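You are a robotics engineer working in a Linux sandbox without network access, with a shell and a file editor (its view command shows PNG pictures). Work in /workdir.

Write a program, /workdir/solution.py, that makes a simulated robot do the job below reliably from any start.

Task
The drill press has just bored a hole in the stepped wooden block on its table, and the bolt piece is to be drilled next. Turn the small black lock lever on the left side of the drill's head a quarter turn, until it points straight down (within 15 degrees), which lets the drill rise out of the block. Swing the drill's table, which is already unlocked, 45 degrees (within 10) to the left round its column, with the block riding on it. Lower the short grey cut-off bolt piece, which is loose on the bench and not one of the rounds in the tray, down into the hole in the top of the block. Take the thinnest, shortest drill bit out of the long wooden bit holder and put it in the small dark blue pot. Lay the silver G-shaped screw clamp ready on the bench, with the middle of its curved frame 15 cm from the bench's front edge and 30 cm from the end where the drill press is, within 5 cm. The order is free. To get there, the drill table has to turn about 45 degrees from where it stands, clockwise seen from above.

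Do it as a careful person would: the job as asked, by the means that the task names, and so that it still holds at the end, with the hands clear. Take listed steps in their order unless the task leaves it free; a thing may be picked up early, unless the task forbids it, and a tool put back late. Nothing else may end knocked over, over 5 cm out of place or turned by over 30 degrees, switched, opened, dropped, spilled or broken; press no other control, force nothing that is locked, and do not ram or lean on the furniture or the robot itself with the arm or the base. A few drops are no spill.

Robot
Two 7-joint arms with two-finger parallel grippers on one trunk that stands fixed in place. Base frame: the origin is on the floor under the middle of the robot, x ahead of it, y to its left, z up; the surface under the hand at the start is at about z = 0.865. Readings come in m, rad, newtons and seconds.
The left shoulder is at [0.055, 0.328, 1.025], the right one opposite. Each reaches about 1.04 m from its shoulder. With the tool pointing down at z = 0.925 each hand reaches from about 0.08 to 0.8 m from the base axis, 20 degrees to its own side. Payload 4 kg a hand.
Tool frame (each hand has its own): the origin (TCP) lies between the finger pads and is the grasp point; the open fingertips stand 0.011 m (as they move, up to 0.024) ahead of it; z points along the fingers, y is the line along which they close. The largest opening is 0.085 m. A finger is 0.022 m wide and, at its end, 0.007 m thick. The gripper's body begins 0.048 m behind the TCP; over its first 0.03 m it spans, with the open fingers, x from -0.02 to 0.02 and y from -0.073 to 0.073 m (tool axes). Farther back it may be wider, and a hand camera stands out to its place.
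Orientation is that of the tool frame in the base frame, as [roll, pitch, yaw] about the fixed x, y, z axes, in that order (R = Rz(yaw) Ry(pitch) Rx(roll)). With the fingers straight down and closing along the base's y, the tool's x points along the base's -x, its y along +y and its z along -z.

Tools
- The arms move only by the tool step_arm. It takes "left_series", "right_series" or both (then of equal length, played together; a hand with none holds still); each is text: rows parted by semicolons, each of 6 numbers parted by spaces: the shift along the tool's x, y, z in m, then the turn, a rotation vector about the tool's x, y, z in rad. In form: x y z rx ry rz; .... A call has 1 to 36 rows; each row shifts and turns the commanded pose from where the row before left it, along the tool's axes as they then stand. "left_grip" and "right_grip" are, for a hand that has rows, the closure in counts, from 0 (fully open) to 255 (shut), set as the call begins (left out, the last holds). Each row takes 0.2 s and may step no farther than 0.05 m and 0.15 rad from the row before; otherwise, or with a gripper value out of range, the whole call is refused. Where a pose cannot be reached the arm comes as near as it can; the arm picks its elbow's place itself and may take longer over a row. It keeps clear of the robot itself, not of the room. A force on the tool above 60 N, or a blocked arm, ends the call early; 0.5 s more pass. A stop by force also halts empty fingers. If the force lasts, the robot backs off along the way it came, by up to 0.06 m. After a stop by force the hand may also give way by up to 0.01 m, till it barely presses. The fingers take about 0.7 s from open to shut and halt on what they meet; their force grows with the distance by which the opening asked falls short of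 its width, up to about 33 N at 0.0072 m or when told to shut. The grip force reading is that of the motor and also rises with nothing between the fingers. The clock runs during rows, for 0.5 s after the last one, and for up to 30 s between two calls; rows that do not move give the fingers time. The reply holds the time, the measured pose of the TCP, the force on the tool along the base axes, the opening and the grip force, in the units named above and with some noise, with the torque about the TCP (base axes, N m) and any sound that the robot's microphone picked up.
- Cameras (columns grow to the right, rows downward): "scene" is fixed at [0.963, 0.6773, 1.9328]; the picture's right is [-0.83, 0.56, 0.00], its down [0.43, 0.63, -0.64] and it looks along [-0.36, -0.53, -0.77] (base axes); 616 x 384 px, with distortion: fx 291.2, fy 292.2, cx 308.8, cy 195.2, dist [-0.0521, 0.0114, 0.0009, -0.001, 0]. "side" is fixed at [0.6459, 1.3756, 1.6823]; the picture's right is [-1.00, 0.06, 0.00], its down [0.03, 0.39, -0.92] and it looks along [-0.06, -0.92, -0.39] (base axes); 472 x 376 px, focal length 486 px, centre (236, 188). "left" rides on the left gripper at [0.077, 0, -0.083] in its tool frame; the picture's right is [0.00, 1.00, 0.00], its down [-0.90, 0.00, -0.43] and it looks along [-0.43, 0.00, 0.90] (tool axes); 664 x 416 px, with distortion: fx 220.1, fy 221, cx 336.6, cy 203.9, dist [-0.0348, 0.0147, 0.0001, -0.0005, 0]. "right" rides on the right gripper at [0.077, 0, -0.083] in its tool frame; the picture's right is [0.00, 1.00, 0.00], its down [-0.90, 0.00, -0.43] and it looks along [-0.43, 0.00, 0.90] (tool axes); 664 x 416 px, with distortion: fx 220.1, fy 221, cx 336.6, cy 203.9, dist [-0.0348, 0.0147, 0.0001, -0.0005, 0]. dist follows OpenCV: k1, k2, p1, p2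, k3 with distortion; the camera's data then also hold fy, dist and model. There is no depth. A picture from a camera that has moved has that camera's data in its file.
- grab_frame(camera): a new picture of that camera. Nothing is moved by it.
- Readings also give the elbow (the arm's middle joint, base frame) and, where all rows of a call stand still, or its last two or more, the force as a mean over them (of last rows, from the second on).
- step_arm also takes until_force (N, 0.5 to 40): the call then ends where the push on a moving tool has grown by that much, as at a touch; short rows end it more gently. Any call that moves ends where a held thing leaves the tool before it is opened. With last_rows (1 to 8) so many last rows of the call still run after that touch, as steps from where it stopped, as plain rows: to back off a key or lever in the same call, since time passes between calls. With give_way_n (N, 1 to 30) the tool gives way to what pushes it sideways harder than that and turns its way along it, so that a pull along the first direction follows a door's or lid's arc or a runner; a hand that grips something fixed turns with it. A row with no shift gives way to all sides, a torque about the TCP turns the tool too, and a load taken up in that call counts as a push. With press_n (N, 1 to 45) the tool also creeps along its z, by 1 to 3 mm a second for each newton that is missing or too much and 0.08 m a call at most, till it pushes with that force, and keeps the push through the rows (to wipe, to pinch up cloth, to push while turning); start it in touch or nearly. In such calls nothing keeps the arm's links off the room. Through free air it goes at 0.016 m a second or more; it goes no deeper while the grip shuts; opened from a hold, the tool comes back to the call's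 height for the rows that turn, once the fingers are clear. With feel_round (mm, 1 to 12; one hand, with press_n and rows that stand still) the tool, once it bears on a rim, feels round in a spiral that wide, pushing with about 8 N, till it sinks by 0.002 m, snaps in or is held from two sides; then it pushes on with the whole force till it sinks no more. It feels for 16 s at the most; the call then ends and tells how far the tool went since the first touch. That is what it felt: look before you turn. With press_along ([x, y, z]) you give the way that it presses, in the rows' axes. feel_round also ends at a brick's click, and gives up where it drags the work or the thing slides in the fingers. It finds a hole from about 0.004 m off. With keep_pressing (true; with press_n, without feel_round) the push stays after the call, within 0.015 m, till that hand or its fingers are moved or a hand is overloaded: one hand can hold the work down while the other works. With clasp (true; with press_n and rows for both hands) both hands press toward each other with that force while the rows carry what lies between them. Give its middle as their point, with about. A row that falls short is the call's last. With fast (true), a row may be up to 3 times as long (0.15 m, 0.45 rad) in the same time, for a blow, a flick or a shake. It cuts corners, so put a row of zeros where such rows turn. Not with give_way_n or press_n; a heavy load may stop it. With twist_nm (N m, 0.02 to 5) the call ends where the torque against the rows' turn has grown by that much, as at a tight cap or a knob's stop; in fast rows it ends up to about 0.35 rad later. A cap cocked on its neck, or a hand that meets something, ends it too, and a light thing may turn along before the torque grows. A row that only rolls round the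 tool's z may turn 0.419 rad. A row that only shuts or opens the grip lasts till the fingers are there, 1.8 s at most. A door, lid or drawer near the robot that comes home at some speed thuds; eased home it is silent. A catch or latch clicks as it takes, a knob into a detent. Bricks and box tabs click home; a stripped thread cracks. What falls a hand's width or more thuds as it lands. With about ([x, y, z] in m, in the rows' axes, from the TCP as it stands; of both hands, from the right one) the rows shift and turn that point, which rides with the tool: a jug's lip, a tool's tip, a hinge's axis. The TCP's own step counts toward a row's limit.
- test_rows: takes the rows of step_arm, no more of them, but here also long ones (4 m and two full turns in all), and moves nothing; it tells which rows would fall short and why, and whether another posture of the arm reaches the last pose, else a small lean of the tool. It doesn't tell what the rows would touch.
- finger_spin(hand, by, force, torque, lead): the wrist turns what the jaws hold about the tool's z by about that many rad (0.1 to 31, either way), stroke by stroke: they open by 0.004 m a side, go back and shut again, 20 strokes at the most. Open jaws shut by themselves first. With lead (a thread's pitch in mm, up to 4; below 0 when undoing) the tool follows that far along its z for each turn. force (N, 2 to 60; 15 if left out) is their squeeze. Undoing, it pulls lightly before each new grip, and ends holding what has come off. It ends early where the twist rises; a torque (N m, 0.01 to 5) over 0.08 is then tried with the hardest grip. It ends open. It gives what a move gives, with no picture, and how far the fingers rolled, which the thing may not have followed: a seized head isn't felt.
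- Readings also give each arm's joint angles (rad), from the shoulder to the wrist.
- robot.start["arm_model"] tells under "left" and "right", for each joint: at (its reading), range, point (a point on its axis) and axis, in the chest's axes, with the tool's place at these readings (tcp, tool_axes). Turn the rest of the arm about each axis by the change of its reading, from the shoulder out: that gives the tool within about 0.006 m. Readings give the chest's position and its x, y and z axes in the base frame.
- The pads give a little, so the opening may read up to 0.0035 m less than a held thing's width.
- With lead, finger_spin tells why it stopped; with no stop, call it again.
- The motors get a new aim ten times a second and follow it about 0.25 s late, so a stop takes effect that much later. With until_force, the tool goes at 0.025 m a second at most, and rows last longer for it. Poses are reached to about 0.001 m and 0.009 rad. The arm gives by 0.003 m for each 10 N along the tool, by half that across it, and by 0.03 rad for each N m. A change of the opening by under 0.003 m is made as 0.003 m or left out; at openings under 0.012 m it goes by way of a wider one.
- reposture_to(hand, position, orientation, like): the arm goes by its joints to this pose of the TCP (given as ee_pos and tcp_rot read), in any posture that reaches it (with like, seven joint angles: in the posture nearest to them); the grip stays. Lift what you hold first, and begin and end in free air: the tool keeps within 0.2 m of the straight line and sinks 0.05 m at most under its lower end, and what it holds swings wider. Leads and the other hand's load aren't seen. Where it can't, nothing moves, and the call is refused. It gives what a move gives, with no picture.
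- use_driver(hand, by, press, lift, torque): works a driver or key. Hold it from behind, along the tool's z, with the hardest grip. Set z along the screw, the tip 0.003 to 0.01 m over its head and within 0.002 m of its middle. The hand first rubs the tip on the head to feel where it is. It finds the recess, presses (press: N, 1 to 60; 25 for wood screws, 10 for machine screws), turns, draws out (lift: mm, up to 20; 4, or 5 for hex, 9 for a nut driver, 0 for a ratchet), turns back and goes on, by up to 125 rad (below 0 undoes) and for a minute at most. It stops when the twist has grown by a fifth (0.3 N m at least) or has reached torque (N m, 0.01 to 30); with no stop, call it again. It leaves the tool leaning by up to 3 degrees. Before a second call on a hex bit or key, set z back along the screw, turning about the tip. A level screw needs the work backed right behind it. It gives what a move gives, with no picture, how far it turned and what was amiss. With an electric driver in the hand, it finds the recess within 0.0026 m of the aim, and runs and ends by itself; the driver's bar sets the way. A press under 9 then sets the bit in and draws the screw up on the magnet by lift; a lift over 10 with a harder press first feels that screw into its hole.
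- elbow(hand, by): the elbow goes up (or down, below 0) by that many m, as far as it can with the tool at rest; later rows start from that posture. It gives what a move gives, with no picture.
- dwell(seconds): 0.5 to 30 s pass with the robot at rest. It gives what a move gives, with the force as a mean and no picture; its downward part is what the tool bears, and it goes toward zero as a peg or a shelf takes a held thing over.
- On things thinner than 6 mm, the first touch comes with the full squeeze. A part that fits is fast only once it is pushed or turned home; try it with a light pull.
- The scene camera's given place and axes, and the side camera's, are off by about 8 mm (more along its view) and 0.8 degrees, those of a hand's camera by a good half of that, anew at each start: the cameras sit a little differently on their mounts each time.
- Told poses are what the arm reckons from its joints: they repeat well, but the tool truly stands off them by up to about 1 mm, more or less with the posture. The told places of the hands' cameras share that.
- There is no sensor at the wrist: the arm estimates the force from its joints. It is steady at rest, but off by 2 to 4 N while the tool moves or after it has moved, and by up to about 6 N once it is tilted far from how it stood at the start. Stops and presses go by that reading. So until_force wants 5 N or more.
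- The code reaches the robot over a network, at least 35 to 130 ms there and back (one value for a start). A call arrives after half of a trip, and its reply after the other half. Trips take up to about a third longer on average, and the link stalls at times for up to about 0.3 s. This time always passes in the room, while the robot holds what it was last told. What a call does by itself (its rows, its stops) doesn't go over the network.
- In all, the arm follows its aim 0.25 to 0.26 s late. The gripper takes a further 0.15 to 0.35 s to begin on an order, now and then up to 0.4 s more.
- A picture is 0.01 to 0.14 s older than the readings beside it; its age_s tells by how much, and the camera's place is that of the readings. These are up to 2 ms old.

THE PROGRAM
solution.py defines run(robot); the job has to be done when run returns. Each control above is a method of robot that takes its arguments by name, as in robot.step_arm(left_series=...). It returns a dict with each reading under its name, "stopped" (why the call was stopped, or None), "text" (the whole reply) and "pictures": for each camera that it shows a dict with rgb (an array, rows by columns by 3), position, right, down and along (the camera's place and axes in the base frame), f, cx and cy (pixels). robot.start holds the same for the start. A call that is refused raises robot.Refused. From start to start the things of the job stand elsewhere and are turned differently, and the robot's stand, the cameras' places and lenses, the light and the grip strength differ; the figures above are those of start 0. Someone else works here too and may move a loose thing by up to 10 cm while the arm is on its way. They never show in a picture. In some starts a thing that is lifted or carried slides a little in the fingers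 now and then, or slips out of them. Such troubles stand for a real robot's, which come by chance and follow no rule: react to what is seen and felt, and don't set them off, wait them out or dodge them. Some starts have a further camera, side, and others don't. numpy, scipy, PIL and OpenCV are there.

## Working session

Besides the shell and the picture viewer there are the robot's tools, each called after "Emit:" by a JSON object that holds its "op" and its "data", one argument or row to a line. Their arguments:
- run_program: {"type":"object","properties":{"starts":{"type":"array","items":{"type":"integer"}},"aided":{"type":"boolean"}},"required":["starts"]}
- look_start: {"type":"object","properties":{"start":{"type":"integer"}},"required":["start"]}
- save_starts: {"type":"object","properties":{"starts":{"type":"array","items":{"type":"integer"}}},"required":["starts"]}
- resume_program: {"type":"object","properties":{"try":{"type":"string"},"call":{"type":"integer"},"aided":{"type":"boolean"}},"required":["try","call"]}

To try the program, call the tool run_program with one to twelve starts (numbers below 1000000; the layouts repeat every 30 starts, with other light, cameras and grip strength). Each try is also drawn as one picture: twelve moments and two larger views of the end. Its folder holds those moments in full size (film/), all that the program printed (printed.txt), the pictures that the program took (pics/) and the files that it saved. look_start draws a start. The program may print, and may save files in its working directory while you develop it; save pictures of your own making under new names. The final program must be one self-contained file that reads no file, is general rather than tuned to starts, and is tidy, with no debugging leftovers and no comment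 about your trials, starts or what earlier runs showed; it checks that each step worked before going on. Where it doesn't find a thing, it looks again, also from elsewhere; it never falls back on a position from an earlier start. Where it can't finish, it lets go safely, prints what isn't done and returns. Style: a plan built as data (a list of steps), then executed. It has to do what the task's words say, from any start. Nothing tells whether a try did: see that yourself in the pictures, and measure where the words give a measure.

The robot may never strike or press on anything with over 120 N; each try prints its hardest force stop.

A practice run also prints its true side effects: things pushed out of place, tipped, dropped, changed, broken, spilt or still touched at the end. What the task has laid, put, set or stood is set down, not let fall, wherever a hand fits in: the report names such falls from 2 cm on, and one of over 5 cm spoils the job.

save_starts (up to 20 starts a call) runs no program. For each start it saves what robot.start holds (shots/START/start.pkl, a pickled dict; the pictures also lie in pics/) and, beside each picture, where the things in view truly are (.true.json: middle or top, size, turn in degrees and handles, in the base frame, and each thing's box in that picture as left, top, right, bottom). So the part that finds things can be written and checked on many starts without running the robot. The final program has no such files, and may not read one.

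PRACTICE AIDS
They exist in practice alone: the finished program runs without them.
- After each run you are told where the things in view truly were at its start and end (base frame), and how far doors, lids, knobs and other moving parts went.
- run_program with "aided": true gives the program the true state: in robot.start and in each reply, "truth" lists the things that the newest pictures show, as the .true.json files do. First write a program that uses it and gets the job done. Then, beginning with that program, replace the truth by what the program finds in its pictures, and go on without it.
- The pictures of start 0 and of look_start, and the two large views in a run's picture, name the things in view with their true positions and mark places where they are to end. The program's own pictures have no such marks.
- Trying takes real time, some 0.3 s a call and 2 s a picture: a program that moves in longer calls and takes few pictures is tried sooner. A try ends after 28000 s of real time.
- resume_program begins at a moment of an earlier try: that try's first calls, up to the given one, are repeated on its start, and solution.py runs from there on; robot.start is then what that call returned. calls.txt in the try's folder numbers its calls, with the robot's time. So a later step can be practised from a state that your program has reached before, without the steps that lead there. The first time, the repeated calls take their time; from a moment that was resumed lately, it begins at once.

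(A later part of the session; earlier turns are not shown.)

View /workdir/v/a.png

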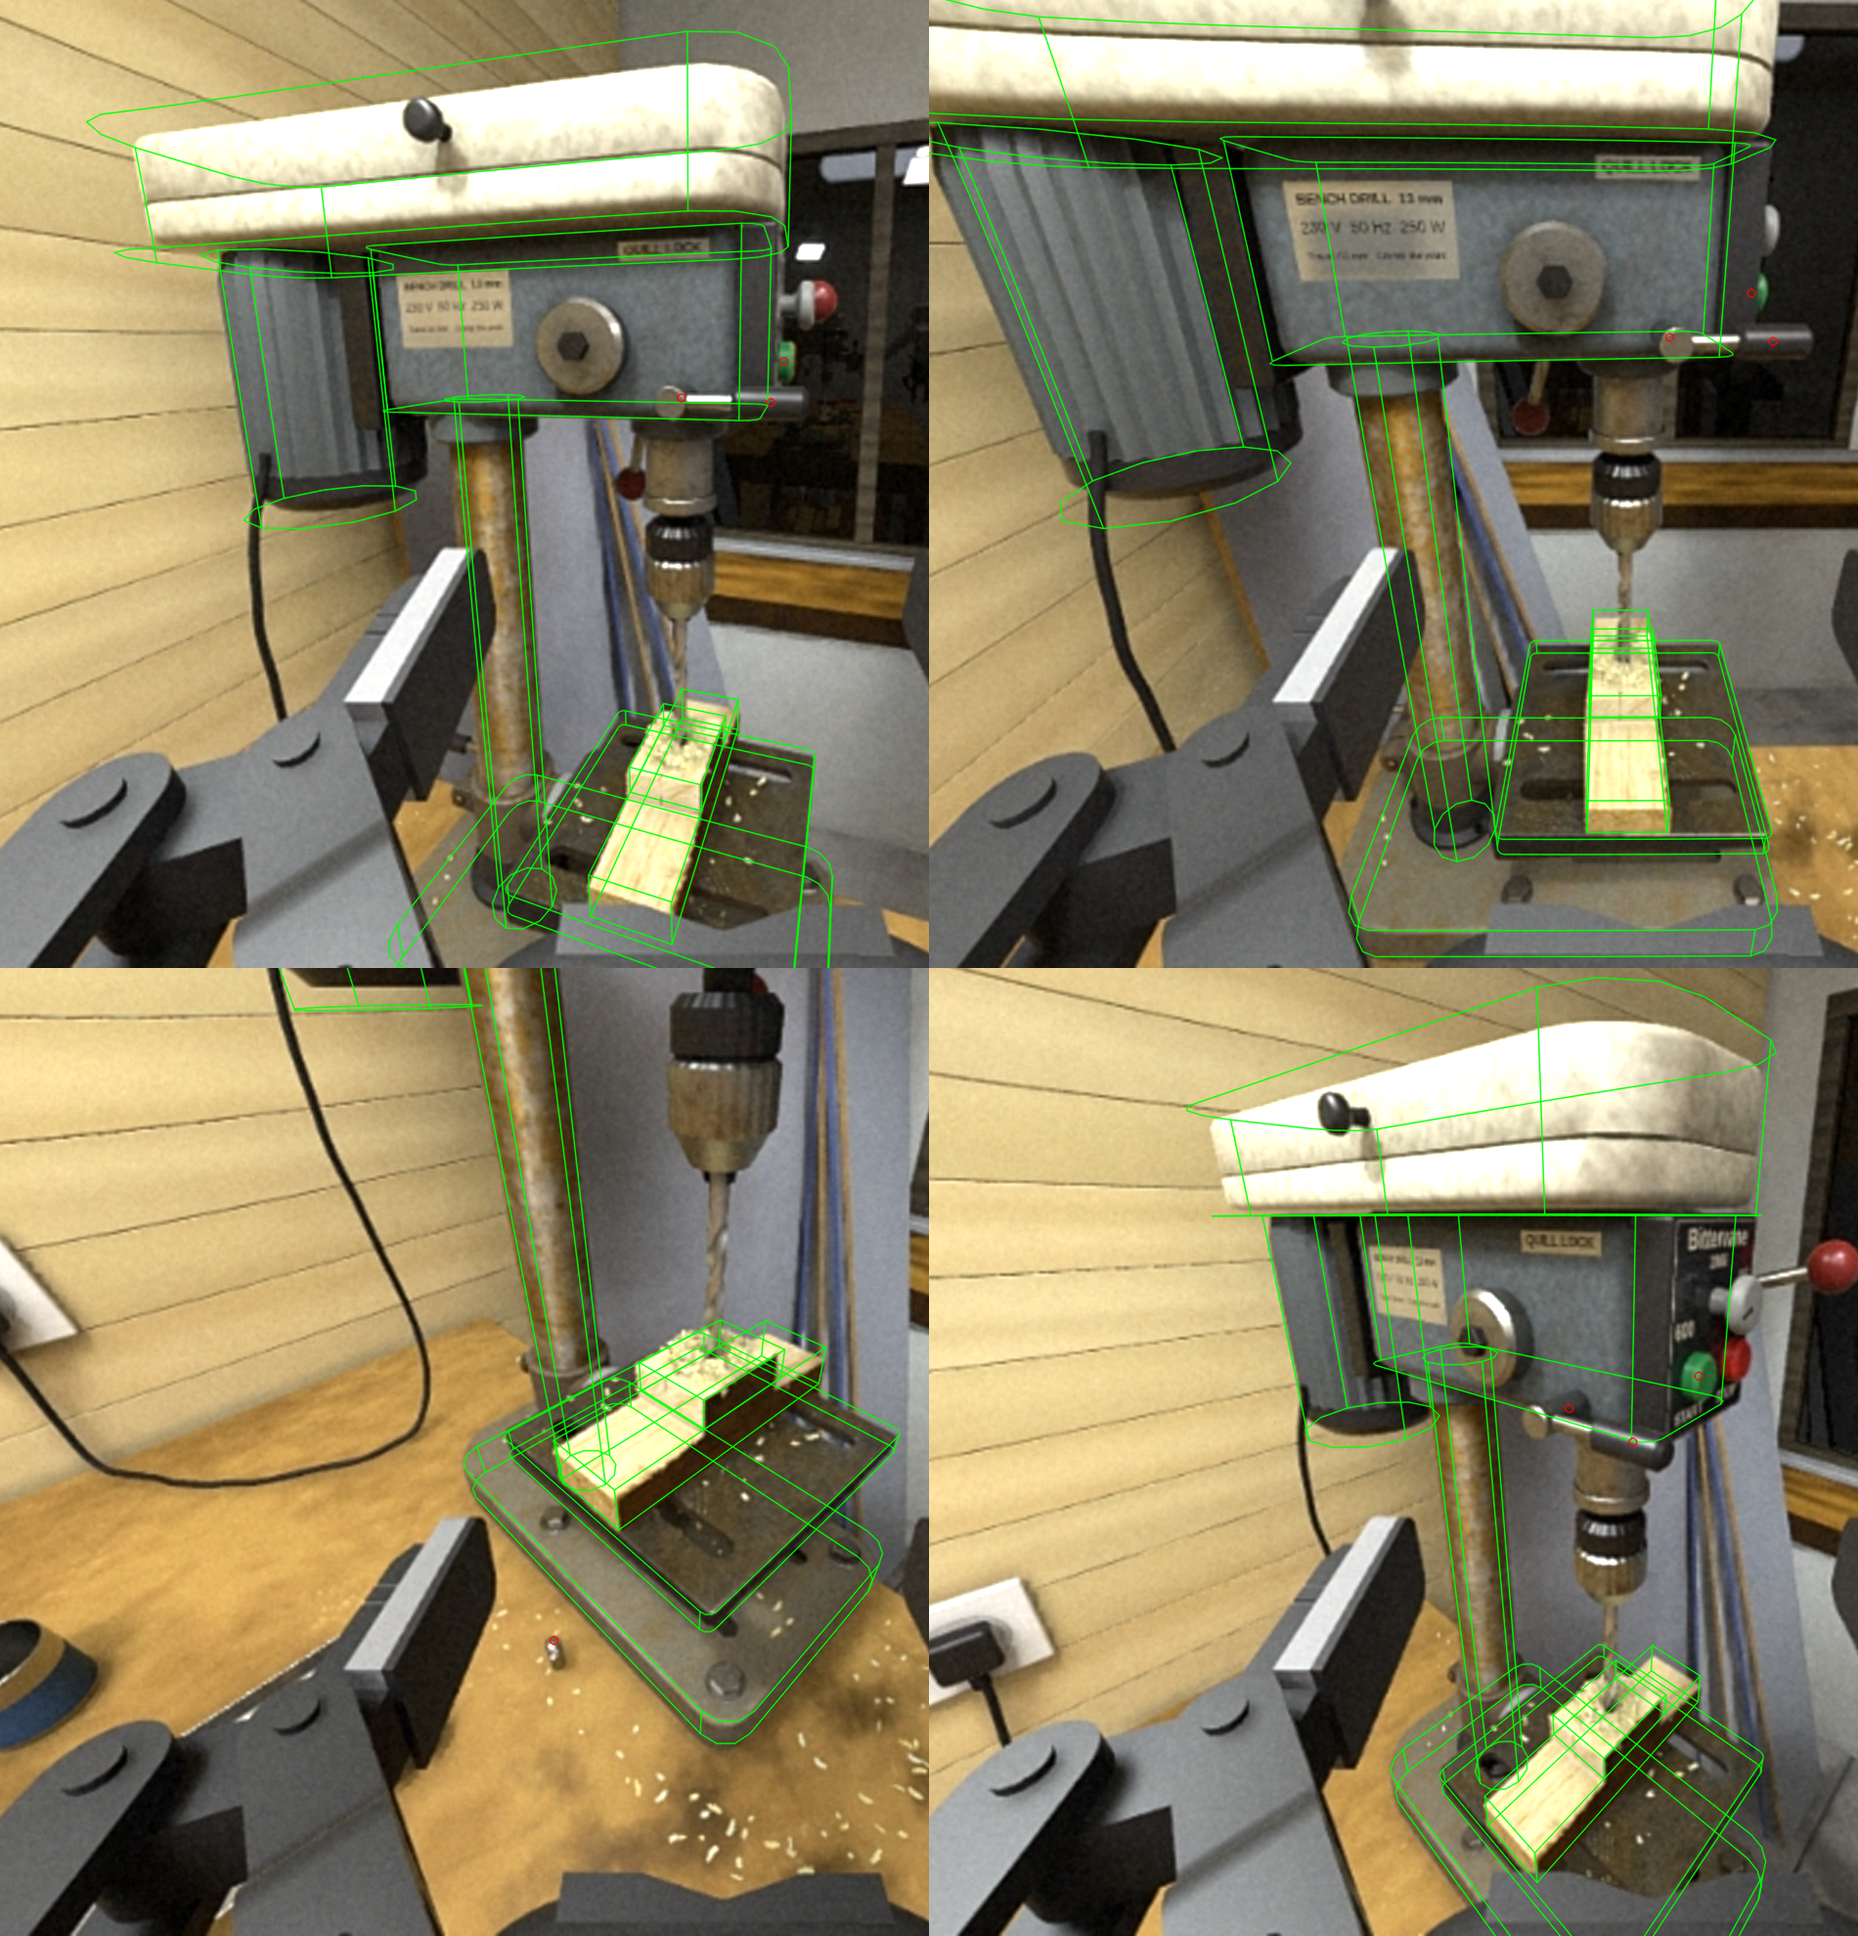

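```bash
cd /workdir && ls && cat p0_head.py p1_arm.py
```

```text
__pycache__
dev.py
dv.py
kin.py
mont.py
p0_head.py
p1_arm.py
p2_cell.py
p3_cam.py
pics
runs
shots
solution.py
start0
t1.py
t2.py
t3.py
t4.py
t5.py
tr.py
v
zoom.py
"""Bench job at a drill press, done with two arms and their hand cameras.

Lengths are in metres and angles in degrees, except joint angles and rotation vectors.
"""
from dataclasses import dataclass
from functools import cached_property
from itertools import combinations, product

import cv2
import numpy as np
from scipy import ndimage
from scipy.optimize import least_squares, minimize
from scipy.sparse.csgraph import dijkstra
from scipy.spatial.transform import Rotation

UP = np.array([0.0, 0.0, 1.0])
HANDS = ("left", "right")


class Trouble(Exception):
    """A step did not go as it should."""


# ---------------------------------------------------------------- geometry

def norm(v):
    return np.linalg.norm(v, axis=-1)


def unit(v):
    v = np.asarray(v, float)
    return v / norm(v)[..., None]


def heading(angle):
    """Level unit vector at this angle from the base's x axis."""
    a = np.radians(angle)
    return np.stack([np.cos(a), np.sin(a), np.zeros_like(a)], -1)


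def bearing(v):
    return np.degrees(np.arctan2(v[..., 1], v[..., 0]))


def wrap(angle):
    return (angle + 180.0) % 360.0 - 180.0


def turn(vector):
    return Rotation.from_rotvec(vector).as_matrix()


def turn_between(first, second):
    """Rotation vector, in the axes of the first frame, that leads to the second."""
    return Rotation.from_matrix(np.swapaxes(first, -1, -2) @ second).as_rotvec()


def about_up(angle):
    return turn(np.radians(angle) * UP)


def at_height(point, z):
    return np.array([point[0], point[1], z])


def aim(azimuth, pitch, roll=0.0):
    """Tool axes with the fingers along azimuth, pitch below level, the camera on top."""
    p = np.radians(pitch)
    z = heading(azimuth) * np.cos(p) - UP * np.sin(p)
    x = heading(azimuth) * np.sin(p) + UP * np.cos(p)
    return np.stack([x, np.cross(z, x), z], 1) @ about_up(roll)


def corners(*spans):
    """All points that take one value from each span."""
    return np.array(list(product(*spans)), float)


def lattice(low, high, spacing, z):
    """Points on the level z, as an array with x along its rows' index and y along its columns'."""
    x, y = np.meshgrid(np.arange(low[0], high[0], spacing), np.arange(low[1], high[1], spacing), indexing="ij")
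    return np.stack([x, y, np.full_like(x, z)], -1)


@dataclass
class Frame:
    """An upright frame: its origin and its turn about the vertical."""
    origin: np.ndarray
    yaw: float = 0.0

    def to_base(self, local):
        return self.origin + np.asarray(local, float) @ about_up(self.yaw).T

    def to_local(self, point):
        return (np.asarray(point, float) - self.origin) @ about_up(self.yaw)


@dataclass
class Solid:
    """An upright box between two corners given in a frame; its upright edges may be rounded."""
    frame: Frame
    low: tuple
    high: tuple
    rounding: float = 0.0

    def distance(self, points):
        low, high = np.array(self.low), np.array(self.high)
        d = np.abs(self.frame.to_local(points) - (low + high) / 2) - (high - low) / 2
        x, y = d[..., 0] + self.rounding, d[..., 1] + self.rounding
        side = np.hypot(np.maximum(x, 0), np.maximum(y, 0)) + np.minimum(np.maximum(x, y), 0)
        side, z = side - self.rounding, d[..., 2]
        return np.hypot(np.maximum(side, 0), np.maximum(z, 0)) + np.minimum(np.maximum(side, z), 0)


def post(foot, radius, height):
    """An upright cylinder."""
    return Solid(Frame(np.array(foot, float)), (-radius, -radius, 0), (radius, radius, height), radius)


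# ---------------------------------------------------------------- arms

FULL_OPENING = 0.085
CAMERA_PLACE = np.array([0.077, 0.0, -0.083])
CAMERA_TILT = 25.5
HAND_BALLS = np.array([  # x, y, z in tool axes, radius
    [0, 0, -0.080, 0.034], [0, 0, -0.112, 0.041], [0, 0, -0.150, 0.044], [0, 0, -0.195, 0.048],
    [0, 0, -0.250, 0.060], [0.086, 0.006, -0.098, 0.022], [0.086, -0.006, -0.098, 0.022],
    [0.062, 0.026, -0.152, 0.028], [0.062, -0.026, -0.152, 0.028],
    [-0.036, 0.010, -0.097, 0.021], [-0.036, -0.010, -0.097, 0.021],
    [-0.036, 0.010, -0.117, 0.021], [-0.036, -0.010, -0.117, 0.021]])
FINGER_BALLS = 4


def fingertip_reach(opening):
    """How far the fingertips stand ahead of the TCP."""
    return 0.024 - 0.013 * (opening / FULL_OPENING) ** 2


def hand_balls(opening):
    """Balls that cover the hand, the finger pads' first."""
    half, tip = opening / 2, fingertip_reach(opening)
    finger = np.array([[0, half + 0.003, tip - 0.010, 0.011], [0, half + 0.005, tip - 0.028, 0.012],
                       [0, half + 0.016, tip - 0.050, 0.019], [0, 0.044 + 0.25 * half, -0.064, 0.022]])
    both = np.stack([finger, finger * [1, -1, 1, 1]], 1).reshape(-1, 4)
    return np.vstack([both, HAND_BALLS])


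class Chain:
    """Kinematics of one arm, for many postures at a time."""

    def __init__(self, start, hand):
        model = start["arm_model"][hand]
        origin, axes = np.array(start["chest position"]), np.array(start["chest axes"])
        self.at = np.array(model["at"])
        self.low, self.high = np.array(model["range"]).T
        self.points = origin + np.array(model["point"] + [model["tcp"]]) @ axes
        self.axes = unit(np.array(model["axis"]) @ axes)
        self.tool = Rotation.from_matrix((np.array(model["tool_axes"]) @ axes).T).as_matrix()
        self.cross = np.array([np.cross(axis, -np.eye(3)) for axis in self.axes])

    def forward(self, q):
        """Points on the joints' axes and the TCP, the joints' axes, and the tool's axes."""
        change = np.atleast_2d(q) - self.at
        rotation = np.tile(np.eye(3), (len(change), 1, 1))
        points, axes = [np.tile(self.points[0], (len(change), 1))], []
        for i, cross in enumerate(self.cross):
            angle = change[:, i, None, None]
            axes.append(rotation @ self.axes[i])
            rotation = rotation @ (np.eye(3) + np.sin(angle) * cross + (1 - np.cos(angle)) * (cross @ cross))
            points.append(points[-1] + rotation @ (self.points[i + 1] - self.points[i]))
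        return np.stack(points, 1), np.stack(axes, 1), rotation @ self.tool

    def solve(self, place, axes, q, rounds):
        """Least-norm inverse kinematics from the postures q; also gives what is left to go."""
        for done in range(rounds + 1):
            points, joint_axes, tool = self.forward(q)
            swing = Rotation.from_matrix(axes @ np.swapaxes(tool, 1, 2)).as_rotvec()
            error = np.hstack([place - points[:, 7], 0.3 * swing])
            if done == rounds:
                return q, norm(error)
            rates = np.concatenate([np.cross(joint_axes, points[:, 7:] - points[:, :7]), 0.3 * joint_axes], 2)
            damping = (2e-5 + 0.1 * norm(error) ** 2)[:, None, None] * np.eye(6)
            step = rates @ np.linalg.solve(np.swapaxes(rates, 1, 2) @ rates + damping, error[..., None])
            q = np.clip(q + step[..., 0], self.low + 0.04, self.high - 0.04)

    def follow(self, q, place, axes, steps):
        """Postures along straight tool paths from q to these poses, and whether they get there."""
        points, _, tool = self.forward(q)
        swing = turn_between(tool, axes)
        path, reached = [], np.ones(len(q), bool)
        for part in np.linspace(0, 1, steps + 1)[1:]:
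            q, left = self.solve(points[:, 7] + part * (place - points[:, 7]), tool @ turn(part * swing), q, 4)
            reached &= left < 0.001
            path.append(q)
        return np.stack(path, 1), reached

    def balls(self, q, opening):
        """Centres and radii of balls that cover the hand and the moving links."""
        points, axes, tool = self.forward(q)
        hand = hand_balls(opening)
        shoulder, elbow, wrist = points[:, 1], points[:, 3], points[:, 5]
        links = [(wrist + side * 0.025 * axes[:, 5], 0.058) for side in (-1, 1)]
        links += [(wrist + part * (elbow - wrist), 0.065) for part in (0.25, 0.5, 0.75)]
        links += [(elbow + side * 0.025 * axes[:, 3], 0.07) for side in (-1, 1)]
        links += [(elbow + part * (shoulder - elbow), 0.07) for part in (0.2, 0.4, 0.6)]
        centres = points[:, 7:] + hand[:, :3] @ np.swapaxes(tool, 1, 2)
        return (np.concatenate([centres, np.stack([c for c, _ in links], 1)], 1),
                np.r_[hand[:, 3], [r for _, r in links]])


@dataclass
class Way:
    """One way to do a move: a first pose, further poses joined by straight lines, and a cost."""
    poses: list
    cost: float = 0.0
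    note: object = None
    posture: np.ndarray = None
    direct: bool = False


class Arm:
    """One arm: plans postures that keep clear of the room's solids, and carries them out."""

    def __init__(self, cell, hand):
        self.cell, self.hand = cell, hand
        self.chain = Chain(cell.robot.start, hand)
        self.side = 1.0 if hand == "left" else -1.0
        self.shoulder = self.chain.points[1]
        self.load = np.zeros((0, 4))
        self.random = np.random.default_rng(0)

    def read(self, name):
        return np.array(self.cell.reading[f"{self.hand}_{name}"], float)

    q = property(lambda self: self.read("joint angles"))
    place = property(lambda self: self.read("ee_pos"))
    axes = property(lambda self: Rotation.from_euler("xyz", self.read("tcp_rot")).as_matrix())
    opening = property(lambda self: float(self.read("grip_width")))
    force = property(lambda self: self.read("force"))
    other = property(lambda self: self.cell.arms[HANDS[self.hand == "left"]])

    def clearance(self, q, opening=None, touch=()):
        """Least gap to the room and the robot. The pads and the load may touch the solids named."""
        shape = q.shape[:-1]
        q = q.reshape(-1, 7)
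        centres, radii = self.chain.balls(q, self.opening if opening is None else opening)
        points, _, tool = self.chain.forward(q)
        centres = np.concatenate([points[:, 7:] + self.load[:, :3] @ np.swapaxes(tool, 1, 2), centres], 1)
        radii = np.r_[self.load[:, 3], radii]
        tips = len(self.load) + FINGER_BALLS
        gap = np.full(len(q), 0.1)
        for name, solid in self.cell.room.items():
            part = slice(tips if name in touch else 0, -8 if name == self.hand else None)
            gap = np.minimum(gap, (solid.distance(centres[:, part]) - radii[part]).min(1))
        others, other_radii = self.other.chain.balls(self.other.q, self.other.opening)
        for centre, radius in zip(others[0], other_radii):
            gap = np.minimum(gap, (norm(centres - centre) - radii).min(1) - radius - 0.02)
        return gap.reshape(shape)

    def strain(self, path):
        """Cost of paths for nearing the joints' ends, a straight wrist or a twisted arm."""
        room = np.minimum(path - self.chain.low, self.chain.high - path)
        room[..., 3] = np.minimum(3 * (path[..., 3] - self.chain.low[3]), 2 * (self.chain.high[3] - path[..., 3]))
        cost = 4 * np.maximum(0.4 - room, 0).sum(-1) + np.maximum(0.25 - np.abs(path[..., 5]), 0)
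        cost += 0.08 * (path[..., [0, 2, 4, 6]] ** 2).sum(-1)
        return cost.max(1) + 0.3 * np.abs(np.diff(path, axis=1, prepend=path[:, :1])).max((1, 2))

    def seeds(self, places):
        """Random elbow-up postures that face these places."""
        q = np.array([0, 0.5, 0, 1.6, 0, 0.4, 0]) + self.random.normal(size=(len(places), 7)) * [
            0.4, 0.3, 0.7, 0.2, 0.9, 0.8, 1.0]
        q[:, 0] += np.radians(bearing(places - self.shoulder)) * self.chain.axes[0, 2]
        return np.clip(q, self.chain.low + 0.1, self.chain.high - 0.1)

    def rank(self, ways, opening=None, touch=(), margin=0.004):
        """The ways that this arm can go, each with its first posture, the best first."""
        places = np.array([[pose[0] for pose in way.poses] for way in ways], float)
        axes = np.array([[pose[1] for pose in way.poses] for way in ways], float)
        count = len(ways)
        lead, reached = self.chain.follow(np.tile(self.q, (count, 1)), places[:, 0], axes[:, 0], 16)
        lead_gap = np.full(count, -1.0)
        if reached.any():
            needed = min(0.012, self.clearance(self.q[None], touch=touch)[0] - 0.002)
            lead_gap[reached] = self.clearance(lead[reached], touch=touch).min(1) - needed
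        straight = np.flatnonzero(lead_gap > 0)
        which = np.repeat(np.arange(count), int(np.clip(600 // count, 5, 40)))
        q, left = self.chain.solve(places[which, 0], axes[which, 0], self.seeds(places[which, 0]), 25)
        which, q = np.r_[straight, which[left < 0.001]], np.vstack([lead[straight, -1], q[left < 0.001]])
        if not len(q):
            return []
        cost = 0.6 + 0.25 * np.abs(q - self.q).max(1)
        cost[:len(straight)] = 0.3 * self.strain(lead[straight]) + 0.15 * np.abs(lead[straight, -1] - self.q).max(1)
        path, good = q[:, None], np.ones(len(q), bool)
        for k in range(1, places.shape[1]):
            length = max(norm(places[:, k] - places[:, k - 1]).max() / 0.02,
                         norm(turn_between(axes[:, k - 1], axes[:, k])).max() / 0.1)
            leg, reached = self.chain.follow(path[:, -1], places[which, k], axes[which, k], int(min(length, 14)) + 1)
            path, good = np.concatenate([path, leg], 1), good & reached
        gap = np.full(len(q), -1.0)
        if good.any():
            gap[good] = self.clearance(path[good], opening, touch).min(1)
        cost += self.strain(path) + 60 * np.maximum(0.025 - gap, 0) + np.array([way.cost for way in ways])[which]
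        return [Way(ways[which[i]].poses, cost[i], ways[which[i]].note, q[i], i < len(straight))
                for i in np.argsort(cost) if gap[i] > margin][:8]

    def swing_is_clear(self, first, second, margin):
        """Whether the joints can run straight from one posture to another."""
        parts = np.linspace(0, 1, int(np.abs(second - first).max() / 0.05) + 3)[:, None]
        path = first + parts * (second - first)
        tcp = self.chain.forward(path)[0][:, 7]
        if norm(tcp - tcp[0] - parts * (tcp[-1] - tcp[0])).max() > 0.16:
            return False
        if tcp[:, 2].min() < min(tcp[0, 2], tcp[-1, 2]) - 0.035:
            return False
        gap = self.clearance(path)
        needed = np.minimum(margin, np.minimum(gap[0] + 0.1 * parts[:, 0], gap[-1] + 0.1 * (1 - parts[:, 0])) - 0.003)
        return bool((gap >= needed).all())

    def route(self, goal, margin=0.03):
        """Postures that lead from here to the goal by clear swings, or None."""
        here = self.q
        if self.swing_is_clear(here, goal, margin):
            return [goal]
        parts = self.random.uniform(size=(900, 1))
        spread = self.random.normal(size=(900, 7)) * self.random.uniform(0.1, 0.7, (900, 1))
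        stops = np.clip(here + parts * (goal - here) + spread, self.chain.low + 0.2, self.chain.high - 0.2)
        nodes = np.vstack([here, goal, stops[self.clearance(stops) > margin + 0.015][:120]])
        lengths = norm(nodes[:, None] - nodes) + 0.8
        checked = set()
        for _ in range(500):
            before = dijkstra(lengths, indices=1, return_predecessors=True)[1]
            if before[0] < 0:
                break
            chain = [0]
            while chain[-1] != 1:
                chain.append(before[chain[-1]])
            for a, b in zip(chain, chain[1:]):
                if (a, b) not in checked and not self.swing_is_clear(nodes[a], nodes[b], margin):
                    lengths[a, b] = lengths[b, a] = 0
                    break
                checked.add((a, b))
            else:
                return list(nodes[chain[1:]])
        return None

    def swing(self, posture):
        """Go to a posture by the joints; False if the robot refuses."""
        points, _, tool = self.chain.forward(posture)
        try:
            reply = self.cell.call("reposture_to", hand=self.hand, position=points[0, 7].tolist(), like=posture.tolist(),
                                   orientation=Rotation.from_matrix(tool[0]).as_euler("xyz").tolist())
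        except self.cell.robot.Refused:
            return False
        if reply["stopped"]:
            raise Trouble(f"the {self.hand} arm was stopped: {reply['stopped']}")
        return True

    def begin(self, ranked):
        """Go to the first pose of the best of these ranked ways that can be got to."""
        for way in ranked:
            if not way.direct:
                stops = self.route(way.posture)
                before = self.q
                if stops is None or not all(self.swing(stop) for stop in stops):
                    if np.abs(self.q - before).max() > 0.05:
                        ranked[:] = [Way(w.poses, w.cost, w.note, w.posture) for w in ranked]
                    continue
            self.glide(way.poses[0])
            return way
        raise Trouble(f"the {self.hand} arm finds no clear way")

    def reach(self, ways, **limits):
        return self.begin(self.rank(ways, **limits))

    def step(self, rows, opening=None, **options):
        options[f"{self.hand}_series"] = ";".join(" ".join(f"{v:.5f}" for v in row) for row in rows)
        if opening is not None:
            options[f"{self.hand}_grip"] = int(round(255 * np.clip(1 - opening / FULL_OPENING, 0, 1)))
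        return self.cell.call("step_arm", **options)

    def glide(self, *poses, pace=0.035, contact=False, **options):
        """Move the tool in straight lines through the poses, by at most pace in a row."""
        place, axes, rows = self.place, self.axes, []
        for goal, goal_axes in poses:
            swing = turn_between(axes, goal_axes)
            count = int(max(norm(goal - place) / pace, norm(swing) / min(0.13, 5 * pace))) + 1
            rows += [np.r_[(goal - place) @ axes @ turn(swing * k / count), swing] / count for k in range(count)]
            place, axes = goal, goal_axes
        if len(rows) == 1 and norm(rows[0]) < 0.0004:
            return self.cell.reading
        for first in range(0, len(rows), 36):
            reply = self.step(rows[first:first + 36], **options)
            if reply["stopped"]:
                break
        if not contact and (norm(self.place - place) > 0.008 or norm(turn_between(self.axes, axes)) > 0.06):
            raise Trouble(f"the {self.hand} hand fell short of a pose ({reply['stopped'] or 'out of reach'})")
        return reply

    def shift(self, by, **options):
        return self.glide((self.place + by, self.axes), **options)

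    def grip(self, opening):
        """Set the fingers' opening, and give the opening that they come to."""
        self.step([np.zeros(6)], opening)
        return self.opening
```

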